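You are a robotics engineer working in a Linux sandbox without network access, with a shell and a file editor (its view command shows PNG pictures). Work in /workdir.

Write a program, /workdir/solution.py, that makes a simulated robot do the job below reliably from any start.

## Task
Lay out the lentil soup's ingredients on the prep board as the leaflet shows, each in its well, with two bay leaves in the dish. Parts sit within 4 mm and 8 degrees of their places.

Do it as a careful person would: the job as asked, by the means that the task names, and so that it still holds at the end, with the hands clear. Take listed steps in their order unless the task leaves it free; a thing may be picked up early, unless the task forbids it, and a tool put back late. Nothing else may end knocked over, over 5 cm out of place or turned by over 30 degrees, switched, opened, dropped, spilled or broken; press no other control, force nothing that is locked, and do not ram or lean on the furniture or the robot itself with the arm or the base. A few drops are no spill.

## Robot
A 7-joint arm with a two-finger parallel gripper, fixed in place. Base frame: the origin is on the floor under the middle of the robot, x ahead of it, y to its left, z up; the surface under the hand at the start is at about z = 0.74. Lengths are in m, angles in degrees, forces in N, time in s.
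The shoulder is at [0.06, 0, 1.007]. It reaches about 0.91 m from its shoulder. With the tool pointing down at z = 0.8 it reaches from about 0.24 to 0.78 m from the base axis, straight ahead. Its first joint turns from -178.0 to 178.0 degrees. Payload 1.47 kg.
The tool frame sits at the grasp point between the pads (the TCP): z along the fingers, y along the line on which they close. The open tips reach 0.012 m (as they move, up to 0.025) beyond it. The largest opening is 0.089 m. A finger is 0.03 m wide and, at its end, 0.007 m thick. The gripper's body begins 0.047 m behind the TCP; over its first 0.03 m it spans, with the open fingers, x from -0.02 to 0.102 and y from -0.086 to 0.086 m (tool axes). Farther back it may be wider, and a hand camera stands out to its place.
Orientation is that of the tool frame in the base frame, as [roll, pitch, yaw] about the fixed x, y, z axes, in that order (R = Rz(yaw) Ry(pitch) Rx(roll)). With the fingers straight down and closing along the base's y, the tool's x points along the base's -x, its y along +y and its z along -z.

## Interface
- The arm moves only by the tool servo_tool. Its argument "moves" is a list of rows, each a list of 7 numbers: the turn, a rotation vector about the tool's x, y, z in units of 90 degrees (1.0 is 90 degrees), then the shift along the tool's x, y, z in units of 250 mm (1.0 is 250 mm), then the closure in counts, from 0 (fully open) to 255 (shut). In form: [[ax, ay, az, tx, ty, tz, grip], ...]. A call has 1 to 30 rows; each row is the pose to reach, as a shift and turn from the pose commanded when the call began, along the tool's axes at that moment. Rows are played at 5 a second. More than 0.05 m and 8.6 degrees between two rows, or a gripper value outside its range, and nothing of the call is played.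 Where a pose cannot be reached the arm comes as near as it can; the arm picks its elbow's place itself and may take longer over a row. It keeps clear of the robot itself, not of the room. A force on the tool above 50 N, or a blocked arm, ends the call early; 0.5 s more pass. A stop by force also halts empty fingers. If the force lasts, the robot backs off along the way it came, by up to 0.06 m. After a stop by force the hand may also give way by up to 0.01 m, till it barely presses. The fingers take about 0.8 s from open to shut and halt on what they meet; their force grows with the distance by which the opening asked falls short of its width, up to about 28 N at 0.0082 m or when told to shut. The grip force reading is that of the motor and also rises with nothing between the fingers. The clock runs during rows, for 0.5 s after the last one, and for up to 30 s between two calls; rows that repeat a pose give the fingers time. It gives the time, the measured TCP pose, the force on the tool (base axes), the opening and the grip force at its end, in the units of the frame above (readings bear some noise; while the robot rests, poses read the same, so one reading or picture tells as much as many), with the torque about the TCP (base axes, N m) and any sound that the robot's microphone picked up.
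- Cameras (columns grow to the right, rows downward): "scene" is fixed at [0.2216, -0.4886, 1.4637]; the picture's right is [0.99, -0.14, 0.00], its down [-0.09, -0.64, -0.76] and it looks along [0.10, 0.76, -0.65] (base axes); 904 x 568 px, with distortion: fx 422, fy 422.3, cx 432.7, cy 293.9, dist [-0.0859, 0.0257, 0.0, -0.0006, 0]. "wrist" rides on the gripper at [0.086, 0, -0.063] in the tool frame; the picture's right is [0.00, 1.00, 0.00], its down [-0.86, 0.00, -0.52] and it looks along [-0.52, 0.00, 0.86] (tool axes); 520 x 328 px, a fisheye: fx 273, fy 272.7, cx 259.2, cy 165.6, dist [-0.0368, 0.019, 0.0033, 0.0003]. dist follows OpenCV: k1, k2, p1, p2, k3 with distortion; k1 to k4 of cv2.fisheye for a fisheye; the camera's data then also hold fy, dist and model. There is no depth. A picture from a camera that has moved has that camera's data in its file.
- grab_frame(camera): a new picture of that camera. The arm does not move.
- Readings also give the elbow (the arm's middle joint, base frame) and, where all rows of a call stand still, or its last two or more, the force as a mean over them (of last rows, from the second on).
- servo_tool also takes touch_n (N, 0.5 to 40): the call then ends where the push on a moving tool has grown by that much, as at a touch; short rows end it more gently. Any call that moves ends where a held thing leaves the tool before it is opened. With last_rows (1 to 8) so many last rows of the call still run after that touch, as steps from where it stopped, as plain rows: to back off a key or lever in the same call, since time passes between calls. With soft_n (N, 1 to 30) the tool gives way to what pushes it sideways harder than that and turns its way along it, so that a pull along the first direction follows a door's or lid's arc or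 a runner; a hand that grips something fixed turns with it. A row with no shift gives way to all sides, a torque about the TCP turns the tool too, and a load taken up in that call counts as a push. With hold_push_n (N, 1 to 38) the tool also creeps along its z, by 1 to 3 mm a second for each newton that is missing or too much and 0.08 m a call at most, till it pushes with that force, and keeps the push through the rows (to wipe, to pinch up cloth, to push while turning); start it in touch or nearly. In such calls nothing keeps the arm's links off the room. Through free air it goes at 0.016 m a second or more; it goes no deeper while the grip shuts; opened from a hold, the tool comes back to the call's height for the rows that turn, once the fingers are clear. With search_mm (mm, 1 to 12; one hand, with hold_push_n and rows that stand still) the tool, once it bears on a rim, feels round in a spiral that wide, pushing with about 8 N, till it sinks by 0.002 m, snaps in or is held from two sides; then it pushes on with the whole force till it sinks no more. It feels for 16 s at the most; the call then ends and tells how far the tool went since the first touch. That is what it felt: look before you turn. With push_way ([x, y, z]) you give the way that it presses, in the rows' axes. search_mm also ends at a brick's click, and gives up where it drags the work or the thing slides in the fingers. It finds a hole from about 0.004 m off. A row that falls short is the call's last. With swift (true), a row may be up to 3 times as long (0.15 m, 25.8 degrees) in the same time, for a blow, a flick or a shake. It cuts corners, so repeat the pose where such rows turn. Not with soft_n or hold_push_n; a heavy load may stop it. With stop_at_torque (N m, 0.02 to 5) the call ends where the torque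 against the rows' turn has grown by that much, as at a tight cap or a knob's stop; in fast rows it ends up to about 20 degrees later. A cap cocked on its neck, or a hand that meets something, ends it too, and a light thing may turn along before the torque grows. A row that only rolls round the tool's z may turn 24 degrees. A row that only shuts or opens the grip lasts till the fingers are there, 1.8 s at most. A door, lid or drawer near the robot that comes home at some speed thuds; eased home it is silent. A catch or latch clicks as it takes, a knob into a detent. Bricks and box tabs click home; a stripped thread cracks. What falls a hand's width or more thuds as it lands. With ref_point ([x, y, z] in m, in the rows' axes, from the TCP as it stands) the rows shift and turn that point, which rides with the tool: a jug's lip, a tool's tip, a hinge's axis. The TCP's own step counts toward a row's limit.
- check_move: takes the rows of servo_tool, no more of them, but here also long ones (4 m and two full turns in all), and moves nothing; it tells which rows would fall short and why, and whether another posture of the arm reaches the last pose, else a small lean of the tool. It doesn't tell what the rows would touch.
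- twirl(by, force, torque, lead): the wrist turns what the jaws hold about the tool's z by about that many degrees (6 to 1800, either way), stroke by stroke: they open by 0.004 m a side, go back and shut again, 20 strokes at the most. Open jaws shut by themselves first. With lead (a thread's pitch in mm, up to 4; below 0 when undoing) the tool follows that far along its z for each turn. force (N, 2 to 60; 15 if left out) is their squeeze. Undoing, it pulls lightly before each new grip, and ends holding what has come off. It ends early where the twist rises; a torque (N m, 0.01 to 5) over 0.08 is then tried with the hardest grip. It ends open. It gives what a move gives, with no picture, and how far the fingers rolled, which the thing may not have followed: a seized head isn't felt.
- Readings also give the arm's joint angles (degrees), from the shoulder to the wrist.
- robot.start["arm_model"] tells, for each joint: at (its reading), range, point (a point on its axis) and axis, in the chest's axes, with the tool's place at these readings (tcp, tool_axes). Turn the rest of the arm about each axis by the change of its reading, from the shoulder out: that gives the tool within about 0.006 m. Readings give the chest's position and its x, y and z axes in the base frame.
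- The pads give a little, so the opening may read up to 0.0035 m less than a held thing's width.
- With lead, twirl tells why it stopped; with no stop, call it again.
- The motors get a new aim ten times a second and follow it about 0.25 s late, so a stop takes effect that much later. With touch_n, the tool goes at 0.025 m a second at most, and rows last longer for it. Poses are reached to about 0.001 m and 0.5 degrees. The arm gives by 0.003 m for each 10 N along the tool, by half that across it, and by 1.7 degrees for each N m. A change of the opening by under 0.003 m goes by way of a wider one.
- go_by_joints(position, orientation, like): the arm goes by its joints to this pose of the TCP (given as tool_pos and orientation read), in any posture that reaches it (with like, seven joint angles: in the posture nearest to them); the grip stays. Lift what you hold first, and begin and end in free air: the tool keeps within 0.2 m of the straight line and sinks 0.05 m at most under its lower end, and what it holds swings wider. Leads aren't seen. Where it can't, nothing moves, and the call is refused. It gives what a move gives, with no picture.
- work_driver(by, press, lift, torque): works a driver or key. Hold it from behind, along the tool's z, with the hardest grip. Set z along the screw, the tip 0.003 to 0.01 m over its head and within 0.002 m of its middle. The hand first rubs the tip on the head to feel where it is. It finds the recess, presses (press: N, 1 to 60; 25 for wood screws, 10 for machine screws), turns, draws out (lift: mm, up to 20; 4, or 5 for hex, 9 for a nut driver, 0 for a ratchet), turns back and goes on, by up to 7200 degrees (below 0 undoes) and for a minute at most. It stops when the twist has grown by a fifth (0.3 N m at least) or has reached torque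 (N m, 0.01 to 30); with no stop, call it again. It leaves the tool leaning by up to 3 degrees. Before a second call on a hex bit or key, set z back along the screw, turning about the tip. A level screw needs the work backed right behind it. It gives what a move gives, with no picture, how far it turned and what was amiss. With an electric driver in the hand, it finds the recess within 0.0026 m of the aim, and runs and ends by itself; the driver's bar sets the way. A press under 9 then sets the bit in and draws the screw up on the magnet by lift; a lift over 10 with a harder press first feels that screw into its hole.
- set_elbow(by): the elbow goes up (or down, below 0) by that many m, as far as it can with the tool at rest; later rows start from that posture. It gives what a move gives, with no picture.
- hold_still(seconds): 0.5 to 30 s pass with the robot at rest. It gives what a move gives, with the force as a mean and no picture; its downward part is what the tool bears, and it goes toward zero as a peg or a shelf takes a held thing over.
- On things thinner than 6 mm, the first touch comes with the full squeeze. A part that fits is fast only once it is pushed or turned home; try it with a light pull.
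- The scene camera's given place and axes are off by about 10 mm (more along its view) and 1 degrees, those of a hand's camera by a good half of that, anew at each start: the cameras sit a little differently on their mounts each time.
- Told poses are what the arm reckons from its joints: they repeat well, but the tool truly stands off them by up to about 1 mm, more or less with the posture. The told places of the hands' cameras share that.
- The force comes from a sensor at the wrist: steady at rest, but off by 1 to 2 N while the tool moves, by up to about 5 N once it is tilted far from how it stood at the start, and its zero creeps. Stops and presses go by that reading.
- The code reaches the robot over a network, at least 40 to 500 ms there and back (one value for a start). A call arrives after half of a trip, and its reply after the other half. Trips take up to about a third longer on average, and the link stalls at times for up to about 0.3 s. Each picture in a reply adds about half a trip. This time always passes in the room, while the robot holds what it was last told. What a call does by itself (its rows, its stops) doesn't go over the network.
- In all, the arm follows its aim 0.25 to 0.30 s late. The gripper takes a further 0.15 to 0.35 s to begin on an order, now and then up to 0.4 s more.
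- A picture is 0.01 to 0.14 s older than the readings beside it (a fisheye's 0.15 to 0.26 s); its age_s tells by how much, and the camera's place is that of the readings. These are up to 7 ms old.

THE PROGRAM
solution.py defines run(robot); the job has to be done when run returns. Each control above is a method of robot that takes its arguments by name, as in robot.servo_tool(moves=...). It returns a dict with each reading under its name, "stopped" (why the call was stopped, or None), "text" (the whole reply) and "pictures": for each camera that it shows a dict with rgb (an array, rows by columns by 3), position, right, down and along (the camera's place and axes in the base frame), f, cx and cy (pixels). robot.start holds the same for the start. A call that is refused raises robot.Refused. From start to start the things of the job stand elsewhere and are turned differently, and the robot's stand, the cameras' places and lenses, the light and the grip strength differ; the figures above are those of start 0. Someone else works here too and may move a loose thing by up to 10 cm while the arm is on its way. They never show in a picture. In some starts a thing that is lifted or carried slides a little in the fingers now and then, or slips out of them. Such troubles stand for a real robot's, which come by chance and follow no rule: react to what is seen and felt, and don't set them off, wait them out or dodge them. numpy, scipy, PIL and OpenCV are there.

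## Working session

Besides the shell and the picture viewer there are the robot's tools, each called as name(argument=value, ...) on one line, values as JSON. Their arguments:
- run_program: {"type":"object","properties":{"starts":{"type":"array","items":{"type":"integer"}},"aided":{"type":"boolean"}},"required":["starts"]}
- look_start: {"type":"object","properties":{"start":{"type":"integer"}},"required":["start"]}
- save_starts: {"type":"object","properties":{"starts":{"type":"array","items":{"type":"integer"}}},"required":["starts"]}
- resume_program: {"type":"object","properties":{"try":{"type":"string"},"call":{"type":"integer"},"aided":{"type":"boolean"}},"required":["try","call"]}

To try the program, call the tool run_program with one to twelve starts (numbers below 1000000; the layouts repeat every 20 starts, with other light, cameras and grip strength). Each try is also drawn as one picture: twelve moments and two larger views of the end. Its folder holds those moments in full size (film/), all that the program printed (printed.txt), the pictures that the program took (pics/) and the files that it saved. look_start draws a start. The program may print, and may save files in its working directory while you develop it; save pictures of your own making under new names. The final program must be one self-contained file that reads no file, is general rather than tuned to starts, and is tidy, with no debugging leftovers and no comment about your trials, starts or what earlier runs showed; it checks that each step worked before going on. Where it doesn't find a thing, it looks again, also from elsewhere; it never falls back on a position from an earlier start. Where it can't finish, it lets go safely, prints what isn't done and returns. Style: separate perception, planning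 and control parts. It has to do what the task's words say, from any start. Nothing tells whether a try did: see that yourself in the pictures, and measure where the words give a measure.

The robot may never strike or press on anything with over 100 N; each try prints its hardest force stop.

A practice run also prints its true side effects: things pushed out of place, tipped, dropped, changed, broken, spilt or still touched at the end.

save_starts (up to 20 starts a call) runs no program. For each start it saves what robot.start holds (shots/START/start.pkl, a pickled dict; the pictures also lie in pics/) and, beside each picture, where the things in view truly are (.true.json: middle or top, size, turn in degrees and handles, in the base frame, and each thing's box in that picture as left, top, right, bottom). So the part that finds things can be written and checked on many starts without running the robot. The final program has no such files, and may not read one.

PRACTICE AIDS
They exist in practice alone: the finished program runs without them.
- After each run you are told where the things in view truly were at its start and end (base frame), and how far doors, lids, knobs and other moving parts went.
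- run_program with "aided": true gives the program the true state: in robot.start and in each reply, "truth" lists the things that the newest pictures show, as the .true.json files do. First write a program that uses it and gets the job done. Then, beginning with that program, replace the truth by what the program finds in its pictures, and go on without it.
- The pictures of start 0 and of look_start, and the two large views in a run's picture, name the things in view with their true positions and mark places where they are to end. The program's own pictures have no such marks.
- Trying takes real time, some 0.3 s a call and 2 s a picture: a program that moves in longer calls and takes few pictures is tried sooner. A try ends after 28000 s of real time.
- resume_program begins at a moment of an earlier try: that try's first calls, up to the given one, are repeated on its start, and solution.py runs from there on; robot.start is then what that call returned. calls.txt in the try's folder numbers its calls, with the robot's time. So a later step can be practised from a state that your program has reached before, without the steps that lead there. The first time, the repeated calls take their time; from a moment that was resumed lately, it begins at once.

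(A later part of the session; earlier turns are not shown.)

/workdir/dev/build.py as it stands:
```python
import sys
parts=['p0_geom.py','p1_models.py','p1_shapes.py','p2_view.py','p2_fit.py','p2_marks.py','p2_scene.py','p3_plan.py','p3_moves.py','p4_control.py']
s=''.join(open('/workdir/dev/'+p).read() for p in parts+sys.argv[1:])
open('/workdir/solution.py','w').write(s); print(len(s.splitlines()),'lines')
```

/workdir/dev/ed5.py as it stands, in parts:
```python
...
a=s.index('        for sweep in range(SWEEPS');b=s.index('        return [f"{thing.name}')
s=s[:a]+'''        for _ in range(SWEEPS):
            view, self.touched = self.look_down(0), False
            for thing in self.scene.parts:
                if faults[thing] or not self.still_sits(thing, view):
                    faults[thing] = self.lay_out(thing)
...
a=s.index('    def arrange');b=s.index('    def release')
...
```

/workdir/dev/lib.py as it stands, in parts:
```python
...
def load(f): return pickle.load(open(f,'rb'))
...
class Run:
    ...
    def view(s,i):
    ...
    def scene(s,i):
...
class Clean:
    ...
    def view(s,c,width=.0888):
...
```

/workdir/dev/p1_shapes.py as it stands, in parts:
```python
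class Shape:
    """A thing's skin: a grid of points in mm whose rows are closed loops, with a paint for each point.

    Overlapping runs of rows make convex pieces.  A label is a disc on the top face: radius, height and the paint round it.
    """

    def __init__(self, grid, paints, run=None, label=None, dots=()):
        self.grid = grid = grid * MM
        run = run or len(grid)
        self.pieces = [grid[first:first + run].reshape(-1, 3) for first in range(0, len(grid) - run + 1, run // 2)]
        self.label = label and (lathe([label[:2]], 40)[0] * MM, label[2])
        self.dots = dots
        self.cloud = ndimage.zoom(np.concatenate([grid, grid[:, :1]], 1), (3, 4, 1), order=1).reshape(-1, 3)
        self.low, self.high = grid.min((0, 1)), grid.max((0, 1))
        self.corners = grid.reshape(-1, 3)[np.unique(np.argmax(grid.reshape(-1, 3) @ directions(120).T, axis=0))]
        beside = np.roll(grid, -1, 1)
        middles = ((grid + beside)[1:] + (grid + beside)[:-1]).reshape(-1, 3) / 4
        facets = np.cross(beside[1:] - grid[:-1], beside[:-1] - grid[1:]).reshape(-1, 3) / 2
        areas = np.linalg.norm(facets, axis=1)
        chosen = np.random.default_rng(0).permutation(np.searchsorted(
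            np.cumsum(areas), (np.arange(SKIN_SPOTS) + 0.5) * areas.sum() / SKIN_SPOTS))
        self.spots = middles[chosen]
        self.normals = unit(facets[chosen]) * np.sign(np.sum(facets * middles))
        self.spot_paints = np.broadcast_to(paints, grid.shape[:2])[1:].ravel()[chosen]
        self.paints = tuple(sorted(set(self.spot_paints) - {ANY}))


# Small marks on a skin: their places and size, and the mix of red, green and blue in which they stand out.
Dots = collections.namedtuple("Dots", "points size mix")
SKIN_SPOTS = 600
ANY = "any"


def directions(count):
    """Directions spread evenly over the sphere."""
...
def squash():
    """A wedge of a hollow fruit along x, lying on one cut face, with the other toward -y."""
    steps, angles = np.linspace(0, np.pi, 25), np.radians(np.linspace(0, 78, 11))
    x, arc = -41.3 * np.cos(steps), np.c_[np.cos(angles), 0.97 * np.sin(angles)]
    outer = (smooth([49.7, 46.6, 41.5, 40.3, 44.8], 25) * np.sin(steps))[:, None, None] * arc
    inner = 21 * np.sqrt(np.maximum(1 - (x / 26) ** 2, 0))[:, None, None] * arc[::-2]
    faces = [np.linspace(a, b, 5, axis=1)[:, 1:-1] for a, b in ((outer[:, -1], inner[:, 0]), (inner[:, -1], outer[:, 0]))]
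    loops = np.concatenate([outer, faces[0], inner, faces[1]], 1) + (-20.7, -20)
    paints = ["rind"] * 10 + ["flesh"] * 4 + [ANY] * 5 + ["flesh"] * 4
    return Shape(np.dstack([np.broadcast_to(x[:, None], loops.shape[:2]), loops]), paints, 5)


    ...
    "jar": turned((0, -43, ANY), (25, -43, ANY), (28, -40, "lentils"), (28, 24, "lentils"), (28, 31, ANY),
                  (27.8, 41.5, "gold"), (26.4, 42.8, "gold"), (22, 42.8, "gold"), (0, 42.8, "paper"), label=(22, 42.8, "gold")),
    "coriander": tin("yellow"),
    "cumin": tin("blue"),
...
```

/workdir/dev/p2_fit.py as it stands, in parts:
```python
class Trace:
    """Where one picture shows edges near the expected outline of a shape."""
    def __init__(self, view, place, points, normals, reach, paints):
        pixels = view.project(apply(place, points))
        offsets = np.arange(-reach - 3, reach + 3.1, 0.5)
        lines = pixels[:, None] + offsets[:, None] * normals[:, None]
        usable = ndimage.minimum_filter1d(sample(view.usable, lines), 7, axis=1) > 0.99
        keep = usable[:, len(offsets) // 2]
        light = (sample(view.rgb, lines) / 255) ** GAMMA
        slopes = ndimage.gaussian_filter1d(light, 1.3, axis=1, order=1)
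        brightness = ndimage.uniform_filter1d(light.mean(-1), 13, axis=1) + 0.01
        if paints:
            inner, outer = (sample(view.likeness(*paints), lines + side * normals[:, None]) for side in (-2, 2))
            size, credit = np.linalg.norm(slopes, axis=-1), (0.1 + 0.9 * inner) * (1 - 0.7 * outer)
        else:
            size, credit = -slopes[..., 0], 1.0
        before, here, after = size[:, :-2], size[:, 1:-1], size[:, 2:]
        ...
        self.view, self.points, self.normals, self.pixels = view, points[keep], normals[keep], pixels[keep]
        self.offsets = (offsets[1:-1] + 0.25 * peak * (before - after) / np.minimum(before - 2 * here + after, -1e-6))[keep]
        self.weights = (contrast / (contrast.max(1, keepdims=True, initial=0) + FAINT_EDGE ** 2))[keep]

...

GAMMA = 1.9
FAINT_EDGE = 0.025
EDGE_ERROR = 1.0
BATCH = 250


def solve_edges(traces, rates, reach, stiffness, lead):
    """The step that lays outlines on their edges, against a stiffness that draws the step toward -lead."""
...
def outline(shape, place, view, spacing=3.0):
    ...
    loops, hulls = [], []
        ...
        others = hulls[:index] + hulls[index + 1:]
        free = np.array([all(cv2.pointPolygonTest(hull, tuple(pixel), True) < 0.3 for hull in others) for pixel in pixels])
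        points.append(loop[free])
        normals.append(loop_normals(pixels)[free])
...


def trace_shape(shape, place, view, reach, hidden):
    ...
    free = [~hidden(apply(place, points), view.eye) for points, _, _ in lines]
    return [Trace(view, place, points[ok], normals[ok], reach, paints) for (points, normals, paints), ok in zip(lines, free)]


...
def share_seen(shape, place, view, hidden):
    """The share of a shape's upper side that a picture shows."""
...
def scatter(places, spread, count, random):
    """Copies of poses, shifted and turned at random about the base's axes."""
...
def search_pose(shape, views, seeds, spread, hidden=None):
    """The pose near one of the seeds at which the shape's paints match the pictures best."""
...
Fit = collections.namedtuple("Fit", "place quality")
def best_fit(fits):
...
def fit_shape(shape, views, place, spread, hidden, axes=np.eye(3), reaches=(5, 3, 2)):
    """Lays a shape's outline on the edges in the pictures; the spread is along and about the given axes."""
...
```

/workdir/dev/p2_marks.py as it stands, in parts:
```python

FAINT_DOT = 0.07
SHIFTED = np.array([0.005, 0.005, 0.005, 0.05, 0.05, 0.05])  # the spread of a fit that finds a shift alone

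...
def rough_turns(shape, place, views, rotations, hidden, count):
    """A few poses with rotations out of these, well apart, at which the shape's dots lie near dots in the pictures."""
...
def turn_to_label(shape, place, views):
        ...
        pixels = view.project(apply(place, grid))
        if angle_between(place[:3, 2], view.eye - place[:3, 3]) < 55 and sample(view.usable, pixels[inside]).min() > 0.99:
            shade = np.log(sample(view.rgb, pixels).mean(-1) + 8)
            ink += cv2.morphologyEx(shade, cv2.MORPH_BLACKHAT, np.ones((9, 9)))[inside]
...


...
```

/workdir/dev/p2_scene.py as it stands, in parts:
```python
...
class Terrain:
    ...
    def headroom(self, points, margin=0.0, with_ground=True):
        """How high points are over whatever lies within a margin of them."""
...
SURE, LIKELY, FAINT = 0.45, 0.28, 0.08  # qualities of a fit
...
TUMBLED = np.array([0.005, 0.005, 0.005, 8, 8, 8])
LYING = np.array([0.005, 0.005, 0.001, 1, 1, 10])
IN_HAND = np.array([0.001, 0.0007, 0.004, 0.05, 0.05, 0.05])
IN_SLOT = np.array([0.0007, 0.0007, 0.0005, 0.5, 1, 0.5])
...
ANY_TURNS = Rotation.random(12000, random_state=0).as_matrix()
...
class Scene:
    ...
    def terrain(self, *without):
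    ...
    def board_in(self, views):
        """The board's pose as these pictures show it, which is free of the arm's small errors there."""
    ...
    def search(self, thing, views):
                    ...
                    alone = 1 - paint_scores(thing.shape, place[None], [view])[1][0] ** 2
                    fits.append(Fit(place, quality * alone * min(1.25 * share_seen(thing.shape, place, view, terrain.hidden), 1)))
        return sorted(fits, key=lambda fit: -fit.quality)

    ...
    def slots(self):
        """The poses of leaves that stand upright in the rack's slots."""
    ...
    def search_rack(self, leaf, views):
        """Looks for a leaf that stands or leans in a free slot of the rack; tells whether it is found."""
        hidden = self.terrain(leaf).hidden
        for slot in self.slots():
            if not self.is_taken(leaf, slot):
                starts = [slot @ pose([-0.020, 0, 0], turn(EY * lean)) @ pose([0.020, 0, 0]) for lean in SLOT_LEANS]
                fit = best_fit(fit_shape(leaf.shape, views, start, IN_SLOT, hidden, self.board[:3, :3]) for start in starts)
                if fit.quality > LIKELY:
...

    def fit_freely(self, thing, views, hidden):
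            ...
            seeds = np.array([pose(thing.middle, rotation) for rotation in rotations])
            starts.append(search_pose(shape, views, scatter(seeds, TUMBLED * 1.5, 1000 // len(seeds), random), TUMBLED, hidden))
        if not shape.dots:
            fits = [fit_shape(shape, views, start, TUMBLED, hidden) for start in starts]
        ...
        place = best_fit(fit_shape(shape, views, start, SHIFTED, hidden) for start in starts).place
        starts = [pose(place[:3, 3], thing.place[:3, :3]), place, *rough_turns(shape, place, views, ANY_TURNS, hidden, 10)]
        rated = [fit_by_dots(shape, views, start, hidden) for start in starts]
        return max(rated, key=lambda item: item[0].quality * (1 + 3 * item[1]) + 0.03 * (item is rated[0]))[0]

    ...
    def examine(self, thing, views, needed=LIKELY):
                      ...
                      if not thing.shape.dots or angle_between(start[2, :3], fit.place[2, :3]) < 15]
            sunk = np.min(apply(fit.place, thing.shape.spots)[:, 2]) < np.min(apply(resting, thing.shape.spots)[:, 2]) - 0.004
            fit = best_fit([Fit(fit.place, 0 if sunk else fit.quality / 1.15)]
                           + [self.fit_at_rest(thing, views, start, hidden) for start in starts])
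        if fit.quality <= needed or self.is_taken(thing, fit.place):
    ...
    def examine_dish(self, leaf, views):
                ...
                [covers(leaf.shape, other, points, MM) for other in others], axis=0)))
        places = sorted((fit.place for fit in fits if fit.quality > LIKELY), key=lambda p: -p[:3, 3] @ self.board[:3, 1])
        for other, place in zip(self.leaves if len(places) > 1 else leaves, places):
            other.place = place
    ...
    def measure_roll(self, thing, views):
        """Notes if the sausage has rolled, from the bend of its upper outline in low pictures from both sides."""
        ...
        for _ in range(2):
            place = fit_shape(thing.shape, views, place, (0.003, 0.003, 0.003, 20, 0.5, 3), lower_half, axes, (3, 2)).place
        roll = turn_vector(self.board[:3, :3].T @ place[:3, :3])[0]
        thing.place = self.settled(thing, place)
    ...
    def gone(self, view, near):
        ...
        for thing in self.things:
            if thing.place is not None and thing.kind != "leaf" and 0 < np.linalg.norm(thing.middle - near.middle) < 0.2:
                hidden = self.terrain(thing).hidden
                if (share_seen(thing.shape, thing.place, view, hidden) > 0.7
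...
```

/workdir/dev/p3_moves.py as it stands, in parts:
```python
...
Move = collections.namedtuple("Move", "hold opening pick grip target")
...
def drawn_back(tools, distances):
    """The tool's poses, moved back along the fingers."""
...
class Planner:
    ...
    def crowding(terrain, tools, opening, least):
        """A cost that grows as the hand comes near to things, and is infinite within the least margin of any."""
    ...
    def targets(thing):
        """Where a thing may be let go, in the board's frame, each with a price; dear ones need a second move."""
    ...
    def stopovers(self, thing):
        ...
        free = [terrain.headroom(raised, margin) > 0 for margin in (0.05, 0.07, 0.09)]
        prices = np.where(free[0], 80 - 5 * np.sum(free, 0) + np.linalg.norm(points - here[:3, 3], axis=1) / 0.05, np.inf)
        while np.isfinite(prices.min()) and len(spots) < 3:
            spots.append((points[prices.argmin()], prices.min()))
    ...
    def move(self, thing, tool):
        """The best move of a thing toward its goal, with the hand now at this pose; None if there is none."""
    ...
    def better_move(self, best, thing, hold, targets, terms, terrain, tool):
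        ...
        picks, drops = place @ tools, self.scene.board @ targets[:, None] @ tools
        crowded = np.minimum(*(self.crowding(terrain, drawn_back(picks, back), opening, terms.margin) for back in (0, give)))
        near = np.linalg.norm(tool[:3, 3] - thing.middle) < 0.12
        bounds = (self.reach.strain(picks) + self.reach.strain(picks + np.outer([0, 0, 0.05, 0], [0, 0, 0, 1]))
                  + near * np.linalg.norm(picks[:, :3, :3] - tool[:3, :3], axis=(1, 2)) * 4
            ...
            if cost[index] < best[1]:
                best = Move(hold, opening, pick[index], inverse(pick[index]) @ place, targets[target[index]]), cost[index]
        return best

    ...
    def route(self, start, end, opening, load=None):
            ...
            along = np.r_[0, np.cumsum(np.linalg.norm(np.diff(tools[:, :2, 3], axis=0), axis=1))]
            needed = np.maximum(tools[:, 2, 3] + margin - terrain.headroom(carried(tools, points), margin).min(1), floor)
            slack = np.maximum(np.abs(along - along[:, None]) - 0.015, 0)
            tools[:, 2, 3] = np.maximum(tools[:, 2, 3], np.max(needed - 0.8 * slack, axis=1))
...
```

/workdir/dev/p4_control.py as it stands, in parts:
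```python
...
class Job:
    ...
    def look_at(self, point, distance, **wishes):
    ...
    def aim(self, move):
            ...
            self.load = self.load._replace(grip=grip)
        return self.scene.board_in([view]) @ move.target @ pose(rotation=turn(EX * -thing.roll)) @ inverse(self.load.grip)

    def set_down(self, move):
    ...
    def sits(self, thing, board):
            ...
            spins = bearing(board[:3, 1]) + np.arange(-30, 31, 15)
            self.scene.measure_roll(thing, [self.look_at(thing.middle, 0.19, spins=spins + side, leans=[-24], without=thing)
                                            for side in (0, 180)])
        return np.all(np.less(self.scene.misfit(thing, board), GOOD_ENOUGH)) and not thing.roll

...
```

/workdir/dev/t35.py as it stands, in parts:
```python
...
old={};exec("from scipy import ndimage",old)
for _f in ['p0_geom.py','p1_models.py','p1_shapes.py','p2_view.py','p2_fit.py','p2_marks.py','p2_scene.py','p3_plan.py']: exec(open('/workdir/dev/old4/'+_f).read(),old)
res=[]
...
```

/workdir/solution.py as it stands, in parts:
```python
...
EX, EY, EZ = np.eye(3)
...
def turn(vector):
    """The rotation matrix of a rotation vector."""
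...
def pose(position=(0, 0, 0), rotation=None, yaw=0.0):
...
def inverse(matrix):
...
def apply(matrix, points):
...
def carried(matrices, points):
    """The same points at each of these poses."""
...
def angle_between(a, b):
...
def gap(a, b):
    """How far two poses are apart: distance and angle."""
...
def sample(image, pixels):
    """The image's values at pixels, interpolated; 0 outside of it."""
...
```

```bash
cd /workdir/dev && python3 - <<'EOF'
def sub(f,a,b):
    s=open(f).read(); assert s.count(a)==1,(f,a,s.count(a)); open(f,'w').write(s.replace(a,b))
f='p1_shapes.py'
sub(f,'''    Overlapping runs of rows make convex pieces.  A label is a disc on the top face: radius, height and the paint round it.
''','''    Overlapping runs of rows make convex pieces.  A label is a disc on the top face, given by its radius, its height
    and the paint round it.
''')
sub(f,'''    faces = [np.linspace(a, b, 5, axis=1)[:, 1:-1] for a, b in ((outer[:, -1], inner[:, 0]), (inner[:, -1], outer[:, 0]))]
''','''    faces = [np.linspace(a[:, -1], b[:, 0], 5, axis=1)[:, 1:-1] for a, b in ((outer, inner), (inner, outer))]
''')
sub(f,'''(0, 42.8, "paper"), label=(22, 42.8, "gold")),''','''(0, 42.8, "paper"),
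                  label=(22, 42.8, "gold")),''')
sub(f,'''# Small marks on a skin: their places and size, and the mix of red, green and blue in which they stand out.
Dots = collections.namedtuple("Dots", "points size mix")
SKIN_SPOTS = 600
ANY = "any"


''','')
s=open(f).read()
open(f,'w').write('''

# Small marks on a skin: their places and size, and the mix of red, green and blue in which they stand out.
Dots = collections.namedtuple("Dots", "points size mix")
SKIN_SPOTS = 600
ANY = "any"
'''+s)
f='p2_fit.py'
sub(f,'''        self.offsets = (offsets[1:-1] + 0.25 * peak * (before - after) / np.minimum(before - 2 * here + after, -1e-6))[keep]
''','''        curvature = np.minimum(before - 2 * here + after, -1e-6)
        self.offsets = (offsets[1:-1] + 0.25 * peak * (before - after) / curvature)[keep]
''')
sub(f,'''        free = np.array([all(cv2.pointPolygonTest(hull, tuple(pixel), True) < 0.3 for hull in others) for pixel in pixels])
''','''        free = [all(cv2.pointPolygonTest(hull, tuple(pixel), True) < 0.3 for hull in others) for pixel in pixels]
''')
sub(f,'''    return [Trace(view, place, points[ok], normals[ok], reach, paints) for (points, normals, paints), ok in zip(lines, free)]
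''','''    return [Trace(view, place, points[seen], normals[seen], reach, paints)
            for (points, normals, paints), seen in zip(lines, free)]
''')
sub(f,'''GAMMA = 1.9
FAINT_EDGE = 0.025
EDGE_ERROR = 1.0
BATCH = 250


''','')
s=open(f).read()
open(f,'w').write('''

GAMMA = 1.9  # from a pixel's value to the light that it stands for
FAINT_EDGE = 0.025  # the contrast of an edge that is just made out
EDGE_ERROR = 1.0  # in pixels
BATCH = 250  # poses that are rated at once
'''+s)
f='p2_marks.py'
sub(f,'''        if angle_between(place[:3, 2], view.eye - place[:3, 3]) < 55 and sample(view.usable, pixels[inside]).min() > 0.99:
''','''        slant = angle_between(place[:3, 2], view.eye - place[:3, 3])
        if slant < 55 and sample(view.usable, pixels[inside]).min() > 0.99:
''')
sub(f,'FAINT_DOT = 0.07\n','FAINT_DOT = 0.07  # the contrast of a dot that is just made out\n')
f='p2_scene.py'
sub(f,'''                    fits.append(Fit(place, quality * alone * min(1.25 * share_seen(thing.shape, place, view, terrain.hidden), 1)))
''','''                    whole = min(1.25 * share_seen(thing.shape, place, view, terrain.hidden), 1)
                    fits.append(Fit(place, quality * alone * whole))
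''')
sub(f,'''        hidden = self.terrain(leaf).hidden
        for slot in self.slots():''','''        hidden, axes = self.terrain(leaf).hidden, self.board[:3, :3]
        for slot in self.slots():''')
sub(f,"IN_SLOT, hidden, self.board[:3, :3]) for start in starts)","IN_SLOT, hidden, axes) for start in starts)")
sub(f,'''            starts.append(search_pose(shape, views, scatter(seeds, TUMBLED * 1.5, 1000 // len(seeds), random), TUMBLED, hidden))
''','''            seeds = scatter(seeds, TUMBLED * 1.5, 1000 // len(seeds), random)
            starts.append(search_pose(shape, views, seeds, TUMBLED, hidden))
''')
sub(f,'''        starts = [pose(place[:3, 3], thing.place[:3, :3]), place, *rough_turns(shape, place, views, ANY_TURNS, hidden, 10)]
''','''        starts = [pose(place[:3, 3], thing.place[:3, :3]), place]
        starts += rough_turns(shape, place, views, ANY_TURNS, hidden, 10)
''')
sub(f,'''            sunk = np.min(apply(fit.place, thing.shape.spots)[:, 2]) < np.min(apply(resting, thing.shape.spots)[:, 2]) - 0.004
            fit = best_fit([Fit(fit.place, 0 if sunk else fit.quality / 1.15)]
''','''            foot, ground = (apply(place, thing.shape.spots)[:, 2].min() for place in (fit.place, resting))
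            fit = best_fit([Fit(fit.place, 0 if foot < ground - 0.004 else fit.quality / 1.15)]
''')
sub(f,'''        places = sorted((fit.place for fit in fits if fit.quality > LIKELY), key=lambda p: -p[:3, 3] @ self.board[:3, 1])
''','''        places = [fit.place for fit in fits if fit.quality > LIKELY]
        places.sort(key=lambda place: -place[:3, 3] @ self.board[:3, 1])
''')
sub(f,'''            place = fit_shape(thing.shape, views, place, (0.003, 0.003, 0.003, 20, 0.5, 3), lower_half, axes, (3, 2)).place
''','''            place = fit_shape(thing.shape, views, place, ROLLED, lower_half, axes, (3, 2)).place
''')
sub(f,'''IN_HAND = np''','''ROLLED = np.array([0.003, 0.003, 0.003, 20, 0.5, 3])
IN_HAND = np''')
sub(f,'''            if thing.place is not None and thing.kind != "leaf" and 0 < np.linalg.norm(thing.middle - near.middle) < 0.2:
''','''            if thing.place is not None and thing.kind != "leaf" and 0 < gap(thing.place, near.place)[0] < 0.2:
''')
f='p3_moves.py'
sub(f,'''        prices = np.where(free[0], 80 - 5 * np.sum(free, 0) + np.linalg.norm(points - here[:3, 3], axis=1) / 0.05, np.inf)
''','''        distances = np.linalg.norm(points - here[:3, 3], axis=1)
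        prices = np.where(free[0], 80 - 5 * np.sum(free, 0) + distances / 0.05, np.inf)
''')
sub(f,'''        crowded = np.minimum(*(self.crowding(terrain, drawn_back(picks, back), opening, terms.margin) for back in (0, give)))
''','''        crowded = np.minimum(*(self.crowding(terrain, drawn_back(picks, back), opening, terms.margin)
                               for back in (0, give)))
''')
sub(f,'''                best = Move(hold, opening, pick[index], inverse(pick[index]) @ place, targets[target[index]]), cost[index]
''','''                grip = inverse(pick[index]) @ place
                best = Move(hold, opening, pick[index], grip, targets[target[index]]), cost[index]
''')
sub(f,'''            needed = np.maximum(tools[:, 2, 3] + margin - terrain.headroom(carried(tools, points), margin).min(1), floor)
''','''            headroom = terrain.headroom(carried(tools, points), margin).min(1)
            needed = np.maximum(tools[:, 2, 3] + margin - headroom, floor)
''')
f='p4_control.py'
sub(f,'''        return self.scene.board_in([view]) @ move.target @ pose(rotation=turn(EX * -thing.roll)) @ inverse(self.load.grip)
''','''        target = move.target @ pose(rotation=turn(EX * -thing.roll))
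        return self.scene.board_in([view]) @ target @ inverse(self.load.grip)
''')
sub(f,'''            self.scene.measure_roll(thing, [self.look_at(thing.middle, 0.19, spins=spins + side, leans=[-24], without=thing)
                                            for side in (0, 180)])
''','''            low = [self.look_at(thing.middle, 0.19, spins=spins + end, leans=[-24], without=thing) for end in (0, 180)]
            self.scene.measure_roll(thing, low)
''')
EOF
awk 'length>120{print FILENAME":"FNR": "length": "$0}' p*.py; python3 build.py; python3 -c "
import ast;s=open('/workdir/solution.py').read();ast.parse(s)
import re;print([m.start() for m in re.finditer(r'\n\n\n\n',s)])
exec(s)"; (time python3 t35.py '026*') 2>&1 | tail -30
```

```text
1931 lines
[]
69 23 tomato old  [ -63.4    5.1   13.1 -100.    96. ] new True (-63.0 5.3 12.1 y95 t102) true [-64.2   5.6  13.  106.   93. ]
70 20 tomato old  [-275.2   -3.4    2.1 -140.   133. ] new True (-273.7 -3.8 1.9 y141 t170) true [-273.9   -3.     0.7  158.   177. ]
70 24 tomato old  [-111.4  -45.3   26.   -26.    23. ] new True (-113.6 -46.0 22.7 y-122 t134) true [-113.2  -45.8   22.7  177.   129. ]
70 29 tomato old  [-63.9  -4.9  14.1  16.   21. ] new True (-63.2 -5.7 9.9 y-132 t170) true [ -63.2   -5.3    9.8 -131.   165. ]
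70 34 tomato old  [-66.   -0.8  13.3  -3.   22. ] new True (-67.2 -1.1 9.2 y-30 t167) true [ -66.7   -0.3    8.8 -140.   169. ]
70 39 tomato old  [-59.7   7.   14.   12.   21. ] new True (-59.1 6.6 10.0 y-14 t173) true [ -58.8    7.3    9.8 -126.   174. ]
70 44 tomato old  [-61.8   6.4  13.5 -13.   16. ] new True (-62.2 6.0 9.2 y-20 t175) true [ -62.4    6.7    8.8 -138.   168. ]
70 49 tomato old  [ -58.7    6.2   13.4 -148.    25. ] new True (-60.1 6.6 9.4 y-162 t165) true [ -60.3    7.4    8.8 -126.   169. ]
70 54 tomato old  [-61.    2.5  13.9   0.    0. ] new True (-61.4 2.6 10.0 y78 t166) true [-61.7   3.1   9.8  27.  161. ]
70 71 first potato old  [-53.3 -82.4  11.3  -8.   28. ] new True (-53.3 -82.4 11.3 y-8 t28) true [-52.8 -81.8  11.7  -8.   37. ]
70 87 second potato old  [-150.6  -79.8   12.5   72.    19. ] new True (-150.6 -79.8 12.5 y72 t19) true [-151.   -80.    12.7   68.    28. ]
70 92 second potato old  [-136.   -78.9   12.    66.    24. ] new True (-136.0 -78.9 12.0 y66 t24) true [-136.2  -78.1   11.7   65.    33. ]
70 99 tomato old  [-60.9   2.5  14.1   0.    0. ] new True (-61.2 2.5 9.8 y-80 t166) true [-61.7   3.1   9.8  27.  161. ]
71 36 onion old NO  [-161.6   -8.9   23.6 -153.    42. ] new False (-162.5 -3.3 21.6 y-14 t0) true [-135.1   -1.5    7.6 -103.    51. ]
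71 82 first potato old NO  [-243.2  -86.6   -0.8  109.     5. ] new False (-222.3 -94.0 -0.4 y50 t0) true [-244.5  -87.4    0.1  104.     8. ]
71 84 first potato old NO  [-204.2 -123.    -4.6  -67.   145. ] new True (-204.2 -123.0 -4.6 y-67 t145) true [-199.9 -121.9    2.1  103.    74. ]
71 86 first potato old  [-199.3 -121.8    1.5  112.    61. ] new True (-199.3 -121.8 1.5 y112 t61) true [-199.9 -121.9    2.1  103.    74. ]
72 50 first potato old  [  9.8 -82.8   5.5   9.  163. ] new True (9.8 -82.8 5.5 y9 t163) true [ 10.8 -86.    7.1  30.  102. ]
72 57 first potato old  [  5.    7.4   4.3 160.  136. ] new True (5.0 7.4 4.3 y160 t136) true [  5.3   4.5   6.9 -15.  102. ]
72 67 first potato old  [ 6.6 12.2  7.7  8.  68. ] new True (6.6 12.2 7.7 y8 t68) true [   7.4   12.3   10.9 -132.    80. ]
72 87 second potato old  [   5.4  -94.1    9.4 -144.   141. ] new True (5.4 -94.1 9.4 y-144 t141) true [  4.5 -92.4  11.1  53.   37. ]
68 [ 0.04  1.54 23.37  0.03  1.78  6.82  1.73] [0.   1.05 0.   0.   0.98 0.24 1.69]

real	1m58.690s
user	1m55.923s
sys	0m3.187s
```

```bash
cd /workdir/dev && python3 build.py && cp /workdir/solution.py clean_v2.py
```

```text
1931 lines
```

run_program(starts=[210,211,212,213,214,215,216,217,218,219])

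```text
start 210: the program ran to its end; ended at 754 s after 324 calls; force stops 0; side effects: none; picture: runs/029_start210/film.png
truly, at the start (base frame, m): prep board middle [0.538, 0.221, 0.762], turned -45.0 degrees; sausage link middle [0.208, 0.449, 0.766], turned 41.0 degrees; squash quarter middle [0.424, 0.489, 0.772], turned -37.0 degrees; baby potato middle [0.228, 0.371, 0.772], turned 25.0 degrees; baby potato middle [0.303, 0.332, 0.772], turned 60.0 degrees; pearl onion middle [0.331, 0.566, 0.778], turned -25.0 degrees; salad tomato middle [0.332, 0.432, 0.774], turned -45.0 degrees; lentil jar middle [0.797, 0.119, 0.795], turned -45.0 degrees; oregano tin middle [0.84, -0.036, 0.771], turned -45.0 degrees; cumin tin middle [0.723, 0.059, 0.771], turned -45.0 degrees; coriander tin middle [0.864, 0.06, 0.771], turned -45.0 degrees; herb dish middle [0.654, -0.035, 0.766], turned -45.0 degrees; fresh bay leaf middle [0.72, -0.121, 0.787], turned -50.0 degrees; fresh bay leaf middle [0.748, -0.15, 0.787], turned -49.0 degrees
truly, at the end (base frame, m): prep board middle [0.538, 0.221, 0.762], turned -45.0 degrees; sausage link middle [0.412, 0.233, 0.774], turned -44.0 degrees; squash quarter middle [0.5, 0.143, 0.78], turned -44.0 degrees; baby potato middle [0.548, 0.22, 0.78], turned -45.0 degrees; baby potato middle [0.605, 0.178, 0.78], turned -47.0 degrees; pearl onion middle [0.442, 0.316, 0.786], turned -25.0 degrees; salad tomato middle [0.496, 0.263, 0.782], turned -44.0 degrees; lentil jar middle [0.501, 0.374, 0.803], turned -44.0 degrees; oregano tin middle [0.56, 0.314, 0.779], turned -45.0 degrees; cumin tin middle [0.614, 0.261, 0.779], turned -46.0 degrees; coriander tin middle [0.667, 0.209, 0.779], turned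 -45.0 degrees; herb dish middle [0.579, 0.082, 0.774], turned -45.0 degrees; fresh bay leaf middle [0.585, 0.09, 0.766], turned -46.0 degrees; fresh bay leaf middle [0.571, 0.072, 0.766], turned -45.0 degrees; slate board middle [0.538, 0.221, 0.759], turned -45.0 degrees; recipe leaflet middle [0.768, 0.42, 0.873], turned -47.0 degrees
All parts are in their places.

start 211: the program ran to its end; ended at 771 s after 302 calls; force stops 0; side effects: none; picture: runs/029_start211/film.png
truly, at the start (base frame, m): prep board middle [0.528, 0.222, 0.762], turned -45.0 degrees; sausage link middle [0.199, 0.452, 0.766], turned 41.0 degrees; squash quarter middle [0.415, 0.491, 0.772], turned -37.0 degrees; baby potato middle [0.219, 0.374, 0.772], turned 25.0 degrees; baby potato middle [0.293, 0.334, 0.772], turned 60.0 degrees; pearl onion middle [0.323, 0.568, 0.778], turned -25.0 degrees; salad tomato middle [0.323, 0.434, 0.774], turned -45.0 degrees; lentil jar middle [0.786, 0.119, 0.795], turned -45.0 degrees; oregano tin middle [0.829, -0.036, 0.771], turned -45.0 degrees; cumin tin middle [0.712, 0.059, 0.771], turned -45.0 degrees; coriander tin middle [0.853, 0.059, 0.771], turned -45.0 degrees; herb dish middle [0.643, -0.034, 0.766], turned -45.0 degrees; fresh bay leaf middle [0.708, -0.121, 0.787], turned -50.0 degrees; fresh bay leaf middle [0.736, -0.15, 0.787], turned -50.0 degrees
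truly, at the end (base frame, m): prep board middle [0.528, 0.222, 0.762], turned -45.0 degrees; sausage link middle [0.402, 0.236, 0.774], turned -45.0 degrees; squash quarter middle [0.488, 0.145, 0.78], turned -45.0 degrees; baby potato middle [0.538, 0.221, 0.78], turned -46.0 degrees; baby potato middle [0.594, 0.178, 0.78], turned -44.0 degrees; pearl onion middle [0.433, 0.318, 0.786], turned -25.0 degrees; salad tomato middle [0.485, 0.267, 0.782], turned -45.0 degrees; lentil jar middle [0.49, 0.376, 0.803], turned -46.0 degrees; oregano tin middle [0.55, 0.316, 0.779], turned -45.0 degrees; cumin tin middle [0.604, 0.262, 0.779], turned -46.0 degrees; coriander tin middle [0.656, 0.209, 0.779], turned -45.0 degrees; herb dish middle [0.568, 0.082, 0.774], turned -45.0 degrees; fresh bay leaf middle [0.575, 0.089, 0.766], turned -48.0 degrees; fresh bay leaf middle [0.56, 0.074, 0.766], turned -47.0 degrees; slate board middle [0.528, 0.222, 0.759], turned -45.0 degrees; recipe leaflet middle [0.705, 0.471, 0.873], turned -47.0 degrees
All parts are in their places.

start 212: the program ran to its end; ended at 959 s after 377 calls; force stops 0; side effects: none; picture: runs/029_start212/film.png
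truly, at the start (base frame, m): prep board middle [0.528, 0.222, 0.762], turned -45.0 degrees; sausage link middle [0.199, 0.452, 0.766], turned 41.0 degrees; squash quarter middle [0.415, 0.491, 0.772], turned -37.0 degrees; baby potato middle [0.219, 0.374, 0.772], turned 25.0 degrees; baby potato middle [0.293, 0.334, 0.772], turned 60.0 degrees; pearl onion middle [0.323, 0.568, 0.778], turned -25.0 degrees; salad tomato middle [0.323, 0.434, 0.774], turned -45.0 degrees; lentil jar middle [0.786, 0.119, 0.795], turned -45.0 degrees; oregano tin middle [0.829, -0.036, 0.771], turned -45.0 degrees; cumin tin middle [0.712, 0.059, 0.771], turned -45.0 degrees; coriander tin middle [0.853, 0.059, 0.771], turned -45.0 degrees; herb dish middle [0.643, -0.034, 0.766], turned -45.0 degrees; fresh bay leaf middle [0.708, -0.121, 0.787], turned -50.0 degrees; fresh bay leaf middle [0.736, -0.15, 0.787], turned -50.0 degrees; slate board middle [0.528, 0.222, 0.759], turned -45.0 degrees
truly, at the end (base frame, m): prep board middle [0.528, 0.222, 0.762], turned -45.0 degrees; sausage link middle [0.401, 0.235, 0.774], turned -45.0 degrees; squash quarter middle [0.489, 0.144, 0.78], turned -46.0 degrees; baby potato middle [0.537, 0.22, 0.78], turned -44.0 degrees; baby potato middle [0.595, 0.177, 0.78], turned -47.0 degrees; pearl onion middle [0.433, 0.317, 0.786], turned -25.0 degrees; salad tomato middle [0.485, 0.265, 0.782], turned -45.0 degrees; lentil jar middle [0.49, 0.375, 0.803], turned -44.0 degrees; oregano tin middle [0.55, 0.315, 0.779], turned -45.0 degrees; cumin tin middle [0.603, 0.262, 0.779], turned -45.0 degrees; coriander tin middle [0.658, 0.209, 0.779], turned -45.0 degrees; herb dish middle [0.568, 0.082, 0.774], turned -44.0 degrees;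 fresh bay leaf middle [0.576, 0.09, 0.766], turned -46.0 degrees; fresh bay leaf middle [0.56, 0.075, 0.766], turned -48.0 degrees; slate board middle [0.528, 0.222, 0.759], turned -45.0 degrees; recipe leaflet middle [0.747, 0.44, 0.873], turned -48.0 degrees
All parts are in their places.

start 213: the program ran to its end; ended at 871 s after 322 calls; force stops 0; side effects: none; picture: runs/029_start213/film.png
truly, at the start (base frame, m): prep board middle [0.528, 0.222, 0.762], turned -45.0 degrees; sausage link middle [0.199, 0.452, 0.766], turned 41.0 degrees; squash quarter middle [0.415, 0.491, 0.772], turned -37.0 degrees; baby potato middle [0.219, 0.374, 0.772], turned 25.0 degrees; baby potato middle [0.293, 0.334, 0.772], turned 60.0 degrees; pearl onion middle [0.323, 0.568, 0.778], turned -25.0 degrees; salad tomato middle [0.323, 0.434, 0.774], turned -45.0 degrees; lentil jar middle [0.786, 0.119, 0.795], turned -45.0 degrees; oregano tin middle [0.829, -0.036, 0.771], turned -45.0 degrees; cumin tin middle [0.712, 0.059, 0.771], turned -45.0 degrees; coriander tin middle [0.853, 0.059, 0.771], turned -45.0 degrees; herb dish middle [0.643, -0.034, 0.766], turned -45.0 degrees; fresh bay leaf middle [0.708, -0.121, 0.787], turned -50.0 degrees; fresh bay leaf middle [0.736, -0.15, 0.787], turned -50.0 degrees; slate board middle [0.528, 0.222, 0.759], turned -45.0 degrees
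truly, at the end (base frame, m): prep board middle [0.528, 0.222, 0.762], turned -45.0 degrees; sausage link middle [0.401, 0.235, 0.774], turned -45.0 degrees; squash quarter middle [0.488, 0.145, 0.78], turned -45.0 degrees; baby potato middle [0.538, 0.22, 0.78], turned -46.0 degrees; baby potato middle [0.595, 0.177, 0.78], turned -46.0 degrees; pearl onion middle [0.433, 0.317, 0.786], turned -25.0 degrees; salad tomato middle [0.483, 0.265, 0.782], turned -46.0 degrees; lentil jar middle [0.491, 0.375, 0.803], turned -44.0 degrees; oregano tin middle [0.551, 0.315, 0.779], turned -44.0 degrees; cumin tin middle [0.604, 0.262, 0.779], turned -46.0 degrees; coriander tin middle [0.657, 0.209, 0.779], turned -45.0 degrees; herb dish middle [0.568, 0.082, 0.774], turned -45.0 degrees; fresh bay leaf middle [0.576, 0.089, 0.766], turned -46.0 degrees; fresh bay leaf middle [0.56, 0.074, 0.766], turned -50.0 degrees; slate board middle [0.528, 0.222, 0.759], turned -45.0 degrees; recipe leaflet middle [0.721, 0.465, 0.873], turned -48.0 degrees
All parts are in their places.

start 214: the program ran to its end; ended at 833 s after 322 calls; force stops 0; side effects: none; picture: runs/029_start214/film.png
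truly, at the start (base frame, m): prep board middle [0.528, 0.222, 0.762], turned -45.0 degrees; sausage link middle [0.199, 0.452, 0.766], turned 41.0 degrees; squash quarter middle [0.415, 0.491, 0.772], turned -37.0 degrees; baby potato middle [0.218, 0.374, 0.772], turned 25.0 degrees; baby potato middle [0.293, 0.334, 0.772], turned 60.0 degrees; pearl onion middle [0.323, 0.568, 0.778], turned -25.0 degrees; salad tomato middle [0.323, 0.434, 0.774], turned -45.0 degrees; lentil jar middle [0.786, 0.119, 0.795], turned -45.0 degrees; oregano tin middle [0.829, -0.036, 0.771], turned -45.0 degrees; cumin tin middle [0.712, 0.059, 0.771], turned -45.0 degrees; coriander tin middle [0.853, 0.059, 0.771], turned -45.0 degrees; herb dish middle [0.643, -0.034, 0.766], turned -45.0 degrees; fresh bay leaf middle [0.708, -0.121, 0.787], turned -50.0 degrees; fresh bay leaf middle [0.736, -0.149, 0.787], turned -50.0 degrees; slate board middle [0.528, 0.222, 0.759], turned -45.0 degrees; recipe leaflet middle [0.75, 0.432, 0.873], turned -43.0 degrees
truly, at the end (base frame, m): prep board middle [0.528, 0.222, 0.762], turned -45.0 degrees; sausage link middle [0.402, 0.236, 0.774], turned -45.0 degrees; squash quarter middle [0.487, 0.146, 0.78], turned -43.0 degrees; baby potato middle [0.538, 0.221, 0.78], turned -46.0 degrees; baby potato middle [0.595, 0.178, 0.78], turned -47.0 degrees; pearl onion middle [0.432, 0.317, 0.786], turned -25.0 degrees; salad tomato middle [0.484, 0.267, 0.782], turned -45.0 degrees; lentil jar middle [0.491, 0.376, 0.803], turned -45.0 degrees; oregano tin middle [0.551, 0.316, 0.779], turned -45.0 degrees; cumin tin middle [0.603, 0.263, 0.779], turned -46.0 degrees; coriander tin middle [0.657, 0.21, 0.779], turned -45.0 degrees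; herb dish middle [0.568, 0.083, 0.774], turned -44.0 degrees; fresh bay leaf middle [0.576, 0.091, 0.766], turned -45.0 degrees; fresh bay leaf middle [0.559, 0.075, 0.766], turned -45.0 degrees; slate board middle [0.528, 0.222, 0.759], turned -45.0 degrees; recipe leaflet middle [0.75, 0.432, 0.873], turned -43.0 degrees
All parts are in their places.

start 215: the program ran to its end; ended at 797 s after 307 calls; force stops 0; side effects: none; picture: runs/029_start215/film.png
truly, at the start (base frame, m): prep board middle [0.543, 0.224, 0.762], turned -45.0 degrees; sausage link middle [0.213, 0.454, 0.766], turned 41.0 degrees; squash quarter middle [0.429, 0.493, 0.772], turned -37.0 degrees; baby potato middle [0.233, 0.376, 0.772], turned 25.0 degrees; baby potato middle [0.307, 0.336, 0.772], turned 60.0 degrees; pearl onion middle [0.337, 0.57, 0.778], turned -25.0 degrees; salad tomato middle [0.337, 0.436, 0.774], turned -45.0 degrees; lentil jar middle [0.801, 0.122, 0.795], turned -45.0 degrees; oregano tin middle [0.844, -0.033, 0.771], turned -45.0 degrees; cumin tin middle [0.727, 0.062, 0.771], turned -45.0 degrees; coriander tin middle [0.868, 0.062, 0.771], turned -45.0 degrees; herb dish middle [0.658, -0.032, 0.766], turned -45.0 degrees; fresh bay leaf middle [0.723, -0.118, 0.787], turned -50.0 degrees; fresh bay leaf middle [0.751, -0.147, 0.787], turned -49.0 degrees; slate board middle [0.543, 0.224, 0.759], turned -45.0 degrees; paprika tin middle [0.787, 0.016, 0.771], turned -45.0 degrees
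truly, at the end (base frame, m): prep board middle [0.543, 0.224, 0.762], turned -45.0 degrees; sausage link middle [0.416, 0.237, 0.774], turned -45.0 degrees; squash quarter middle [0.503, 0.148, 0.78], turned -44.0 degrees; baby potato middle [0.552, 0.223, 0.78], turned -45.0 degrees; baby potato middle [0.61, 0.181, 0.78], turned -46.0 degrees; pearl onion middle [0.447, 0.318, 0.786], turned -25.0 degrees; salad tomato middle [0.499, 0.267, 0.782], turned -45.0 degrees; lentil jar middle [0.504, 0.378, 0.803], turned -45.0 degrees; oregano tin middle [0.566, 0.317, 0.779], turned -44.0 degrees; cumin tin middle [0.619, 0.265, 0.779], turned -46.0 degrees; coriander tin middle [0.671, 0.211, 0.779], turned -44.0 degrees; herb dish middle [0.583, 0.085, 0.774], turned -44.0 degrees; fresh bay leaf middle [0.591, 0.092, 0.766], turned -46.0 degrees; fresh bay leaf middle [0.575, 0.076, 0.766], turned -48.0 degrees; slate board middle [0.543, 0.224, 0.759], turned -45.0 degrees; recipe leaflet middle [0.743, 0.437, 0.873], turned -45.0 degrees
All parts are in their places.

start 216: the program ran to its end; ended at 883 s after 358 calls; force stops 0; side effects: none; picture: runs/029_start216/film.png
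truly, at the start (base frame, m): prep board middle [0.528, 0.222, 0.762], turned -45.0 degrees; sausage link middle [0.199, 0.452, 0.766], turned 41.0 degrees; squash quarter middle [0.415, 0.491, 0.772], turned -37.0 degrees; baby potato middle [0.219, 0.374, 0.772], turned 25.0 degrees; baby potato middle [0.293, 0.334, 0.772], turned 60.0 degrees; pearl onion middle [0.323, 0.568, 0.778], turned -25.0 degrees; salad tomato middle [0.323, 0.434, 0.774], turned -45.0 degrees; lentil jar middle [0.786, 0.119, 0.795], turned -45.0 degrees; oregano tin middle [0.829, -0.036, 0.771], turned -45.0 degrees; cumin tin middle [0.712, 0.059, 0.771], turned -45.0 degrees; coriander tin middle [0.853, 0.059, 0.771], turned -45.0 degrees; herb dish middle [0.643, -0.034, 0.766], turned -45.0 degrees; fresh bay leaf middle [0.708, -0.121, 0.787], turned -50.0 degrees; fresh bay leaf middle [0.736, -0.15, 0.787], turned -50.0 degrees; slate board middle [0.528, 0.222, 0.759], turned -45.0 degrees
truly, at the end (base frame, m): prep board middle [0.528, 0.222, 0.762], turned -45.0 degrees; sausage link middle [0.402, 0.236, 0.774], turned -45.0 degrees; squash quarter middle [0.488, 0.144, 0.78], turned -45.0 degrees; baby potato middle [0.538, 0.221, 0.78], turned -47.0 degrees; baby potato middle [0.595, 0.178, 0.78], turned -46.0 degrees; pearl onion middle [0.433, 0.316, 0.786], turned -26.0 degrees; salad tomato middle [0.484, 0.265, 0.782], turned -46.0 degrees; lentil jar middle [0.491, 0.375, 0.803], turned -41.0 degrees; oregano tin middle [0.55, 0.315, 0.779], turned -44.0 degrees; cumin tin middle [0.604, 0.262, 0.779], turned -45.0 degrees; coriander tin middle [0.658, 0.208, 0.779], turned -46.0 degrees; herb dish middle [0.568, 0.082, 0.774], turned -46.0 degrees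; fresh bay leaf middle [0.577, 0.09, 0.766], turned -45.0 degrees; fresh bay leaf middle [0.562, 0.074, 0.766], turned -46.0 degrees; slate board middle [0.528, 0.222, 0.759], turned -45.0 degrees; paprika tin middle [0.772, 0.013, 0.771], turned -45.0 degrees
All parts are in their places.

start 217: the program ran to its end; ended at 802 s after 308 calls; force stops 0; side effects: none; picture: runs/029_start217/film.png
truly, at the start (base frame, m): prep board middle [0.528, 0.222, 0.762], turned -45.0 degrees; sausage link middle [0.199, 0.452, 0.766], turned 41.0 degrees; squash quarter middle [0.415, 0.491, 0.772], turned -37.0 degrees; baby potato middle [0.219, 0.374, 0.772], turned 25.0 degrees; baby potato middle [0.293, 0.334, 0.772], turned 60.0 degrees; pearl onion middle [0.323, 0.568, 0.778], turned -25.0 degrees; salad tomato middle [0.323, 0.434, 0.774], turned -45.0 degrees; lentil jar middle [0.786, 0.119, 0.795], turned -45.0 degrees; oregano tin middle [0.829, -0.036, 0.771], turned -45.0 degrees; cumin tin middle [0.712, 0.059, 0.771], turned -45.0 degrees; coriander tin middle [0.853, 0.059, 0.771], turned -45.0 degrees; herb dish middle [0.643, -0.034, 0.766], turned -45.0 degrees; fresh bay leaf middle [0.708, -0.121, 0.787], turned -50.0 degrees; fresh bay leaf middle [0.736, -0.15, 0.787], turned -50.0 degrees; slate board middle [0.528, 0.222, 0.759], turned -45.0 degrees
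truly, at the end (base frame, m): prep board middle [0.528, 0.222, 0.762], turned -45.0 degrees; sausage link middle [0.401, 0.235, 0.774], turned -45.0 degrees; squash quarter middle [0.489, 0.145, 0.78], turned -45.0 degrees; baby potato middle [0.538, 0.221, 0.78], turned -46.0 degrees; baby potato middle [0.594, 0.178, 0.78], turned -46.0 degrees; pearl onion middle [0.433, 0.318, 0.786], turned -25.0 degrees; salad tomato middle [0.485, 0.265, 0.782], turned -44.0 degrees; lentil jar middle [0.491, 0.376, 0.803], turned -44.0 degrees; oregano tin middle [0.55, 0.315, 0.779], turned -45.0 degrees; cumin tin middle [0.604, 0.263, 0.779], turned -46.0 degrees; coriander tin middle [0.657, 0.209, 0.779], turned -45.0 degrees; herb dish middle [0.568, 0.082, 0.774], turned -45.0 degrees; fresh bay leaf middle [0.576, 0.089, 0.766], turned -44.0 degrees; fresh bay leaf middle [0.561, 0.075, 0.766], turned -44.0 degrees; slate board middle [0.528, 0.222, 0.759], turned -45.0 degrees; recipe leaflet middle [0.776, 0.399, 0.873], turned -43.0 degrees
All parts are in their places.

start 218: the program ran to its end; ended at 789 s after 320 calls; force stops 0; side effects: none; picture: runs/029_start218/film.png
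truly, at the start (base frame, m): prep board middle [0.528, 0.222, 0.762], turned -45.0 degrees; sausage link middle [0.199, 0.452, 0.766], turned 41.0 degrees; squash quarter middle [0.415, 0.491, 0.772], turned -37.0 degrees; baby potato middle [0.219, 0.374, 0.772], turned 25.0 degrees; baby potato middle [0.293, 0.334, 0.772], turned 60.0 degrees; pearl onion middle [0.323, 0.568, 0.778], turned -25.0 degrees; salad tomato middle [0.323, 0.434, 0.774], turned -45.0 degrees; lentil jar middle [0.786, 0.119, 0.795], turned -45.0 degrees; oregano tin middle [0.829, -0.036, 0.771], turned -45.0 degrees; cumin tin middle [0.712, 0.059, 0.771], turned -45.0 degrees; coriander tin middle [0.853, 0.059, 0.771], turned -45.0 degrees; herb dish middle [0.643, -0.034, 0.766], turned -45.0 degrees; fresh bay leaf middle [0.708, -0.121, 0.787], turned -50.0 degrees; fresh bay leaf middle [0.736, -0.15, 0.787], turned -50.0 degrees; slate board middle [0.528, 0.222, 0.759], turned -45.0 degrees
truly, at the end (base frame, m): prep board middle [0.528, 0.222, 0.762], turned -45.0 degrees; sausage link middle [0.402, 0.235, 0.774], turned -45.0 degrees; squash quarter middle [0.489, 0.144, 0.78], turned -45.0 degrees; baby potato middle [0.538, 0.22, 0.78], turned -45.0 degrees; baby potato middle [0.594, 0.178, 0.78], turned -45.0 degrees; pearl onion middle [0.433, 0.317, 0.786], turned -25.0 degrees; salad tomato middle [0.484, 0.265, 0.782], turned -45.0 degrees; lentil jar middle [0.491, 0.376, 0.803], turned -45.0 degrees; oregano tin middle [0.55, 0.315, 0.779], turned -45.0 degrees; cumin tin middle [0.604, 0.263, 0.779], turned -46.0 degrees; coriander tin middle [0.657, 0.209, 0.779], turned -45.0 degrees; herb dish middle [0.568, 0.082, 0.774], turned -44.0 degrees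; fresh bay leaf middle [0.576, 0.09, 0.766], turned -45.0 degrees; fresh bay leaf middle [0.561, 0.074, 0.766], turned -50.0 degrees; slate board middle [0.528, 0.222, 0.759], turned -45.0 degrees; recipe leaflet middle [0.76, 0.418, 0.873], turned -46.0 degrees
All parts are in their places.

start 219: the program ran to its end; ended at 724 s after 305 calls; force stops 0; side effects: none; picture: runs/029_start219/film.png
truly, at the start (base frame, m): prep board middle [0.528, 0.222, 0.762], turned -45.0 degrees; sausage link middle [0.199, 0.452, 0.766], turned 41.0 degrees; squash quarter middle [0.415, 0.491, 0.772], turned -37.0 degrees; baby potato middle [0.218, 0.374, 0.772], turned 25.0 degrees; baby potato middle [0.293, 0.334, 0.772], turned 60.0 degrees; pearl onion middle [0.323, 0.568, 0.778], turned -25.0 degrees; salad tomato middle [0.323, 0.434, 0.774], turned -45.0 degrees; lentil jar middle [0.786, 0.119, 0.795], turned -45.0 degrees; oregano tin middle [0.829, -0.036, 0.771], turned -45.0 degrees; cumin tin middle [0.712, 0.059, 0.771], turned -45.0 degrees; coriander tin middle [0.853, 0.059, 0.771], turned -45.0 degrees; herb dish middle [0.643, -0.034, 0.766], turned -45.0 degrees; fresh bay leaf middle [0.708, -0.121, 0.787], turned -50.0 degrees; fresh bay leaf middle [0.736, -0.149, 0.787], turned -50.0 degrees; slate board middle [0.528, 0.222, 0.759], turned -45.0 degrees; paprika tin middle [0.772, 0.013, 0.771], turned -45.0 degrees
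truly, at the end (base frame, m): prep board middle [0.528, 0.222, 0.762], turned -45.0 degrees; sausage link middle [0.401, 0.236, 0.774], turned -45.0 degrees; squash quarter middle [0.488, 0.146, 0.78], turned -45.0 degrees; baby potato middle [0.539, 0.221, 0.78], turned -46.0 degrees; baby potato middle [0.595, 0.178, 0.78], turned -47.0 degrees; pearl onion middle [0.433, 0.316, 0.786], turned -26.0 degrees; salad tomato middle [0.484, 0.266, 0.782], turned -46.0 degrees; lentil jar middle [0.491, 0.375, 0.803], turned -42.0 degrees; oregano tin middle [0.551, 0.314, 0.779], turned -44.0 degrees; cumin tin middle [0.604, 0.262, 0.779], turned -45.0 degrees; coriander tin middle [0.657, 0.209, 0.779], turned -44.0 degrees; herb dish middle [0.568, 0.082, 0.774], turned -46.0 degrees; fresh bay leaf middle [0.576, 0.089, 0.766], turned -46.0 degrees; fresh bay leaf middle [0.561, 0.074, 0.766], turned -45.0 degrees; slate board middle [0.528, 0.222, 0.759], turned -45.0 degrees; recipe leaflet middle [0.744, 0.446, 0.873], turned -45.0 degrees
All parts are in their places.
```

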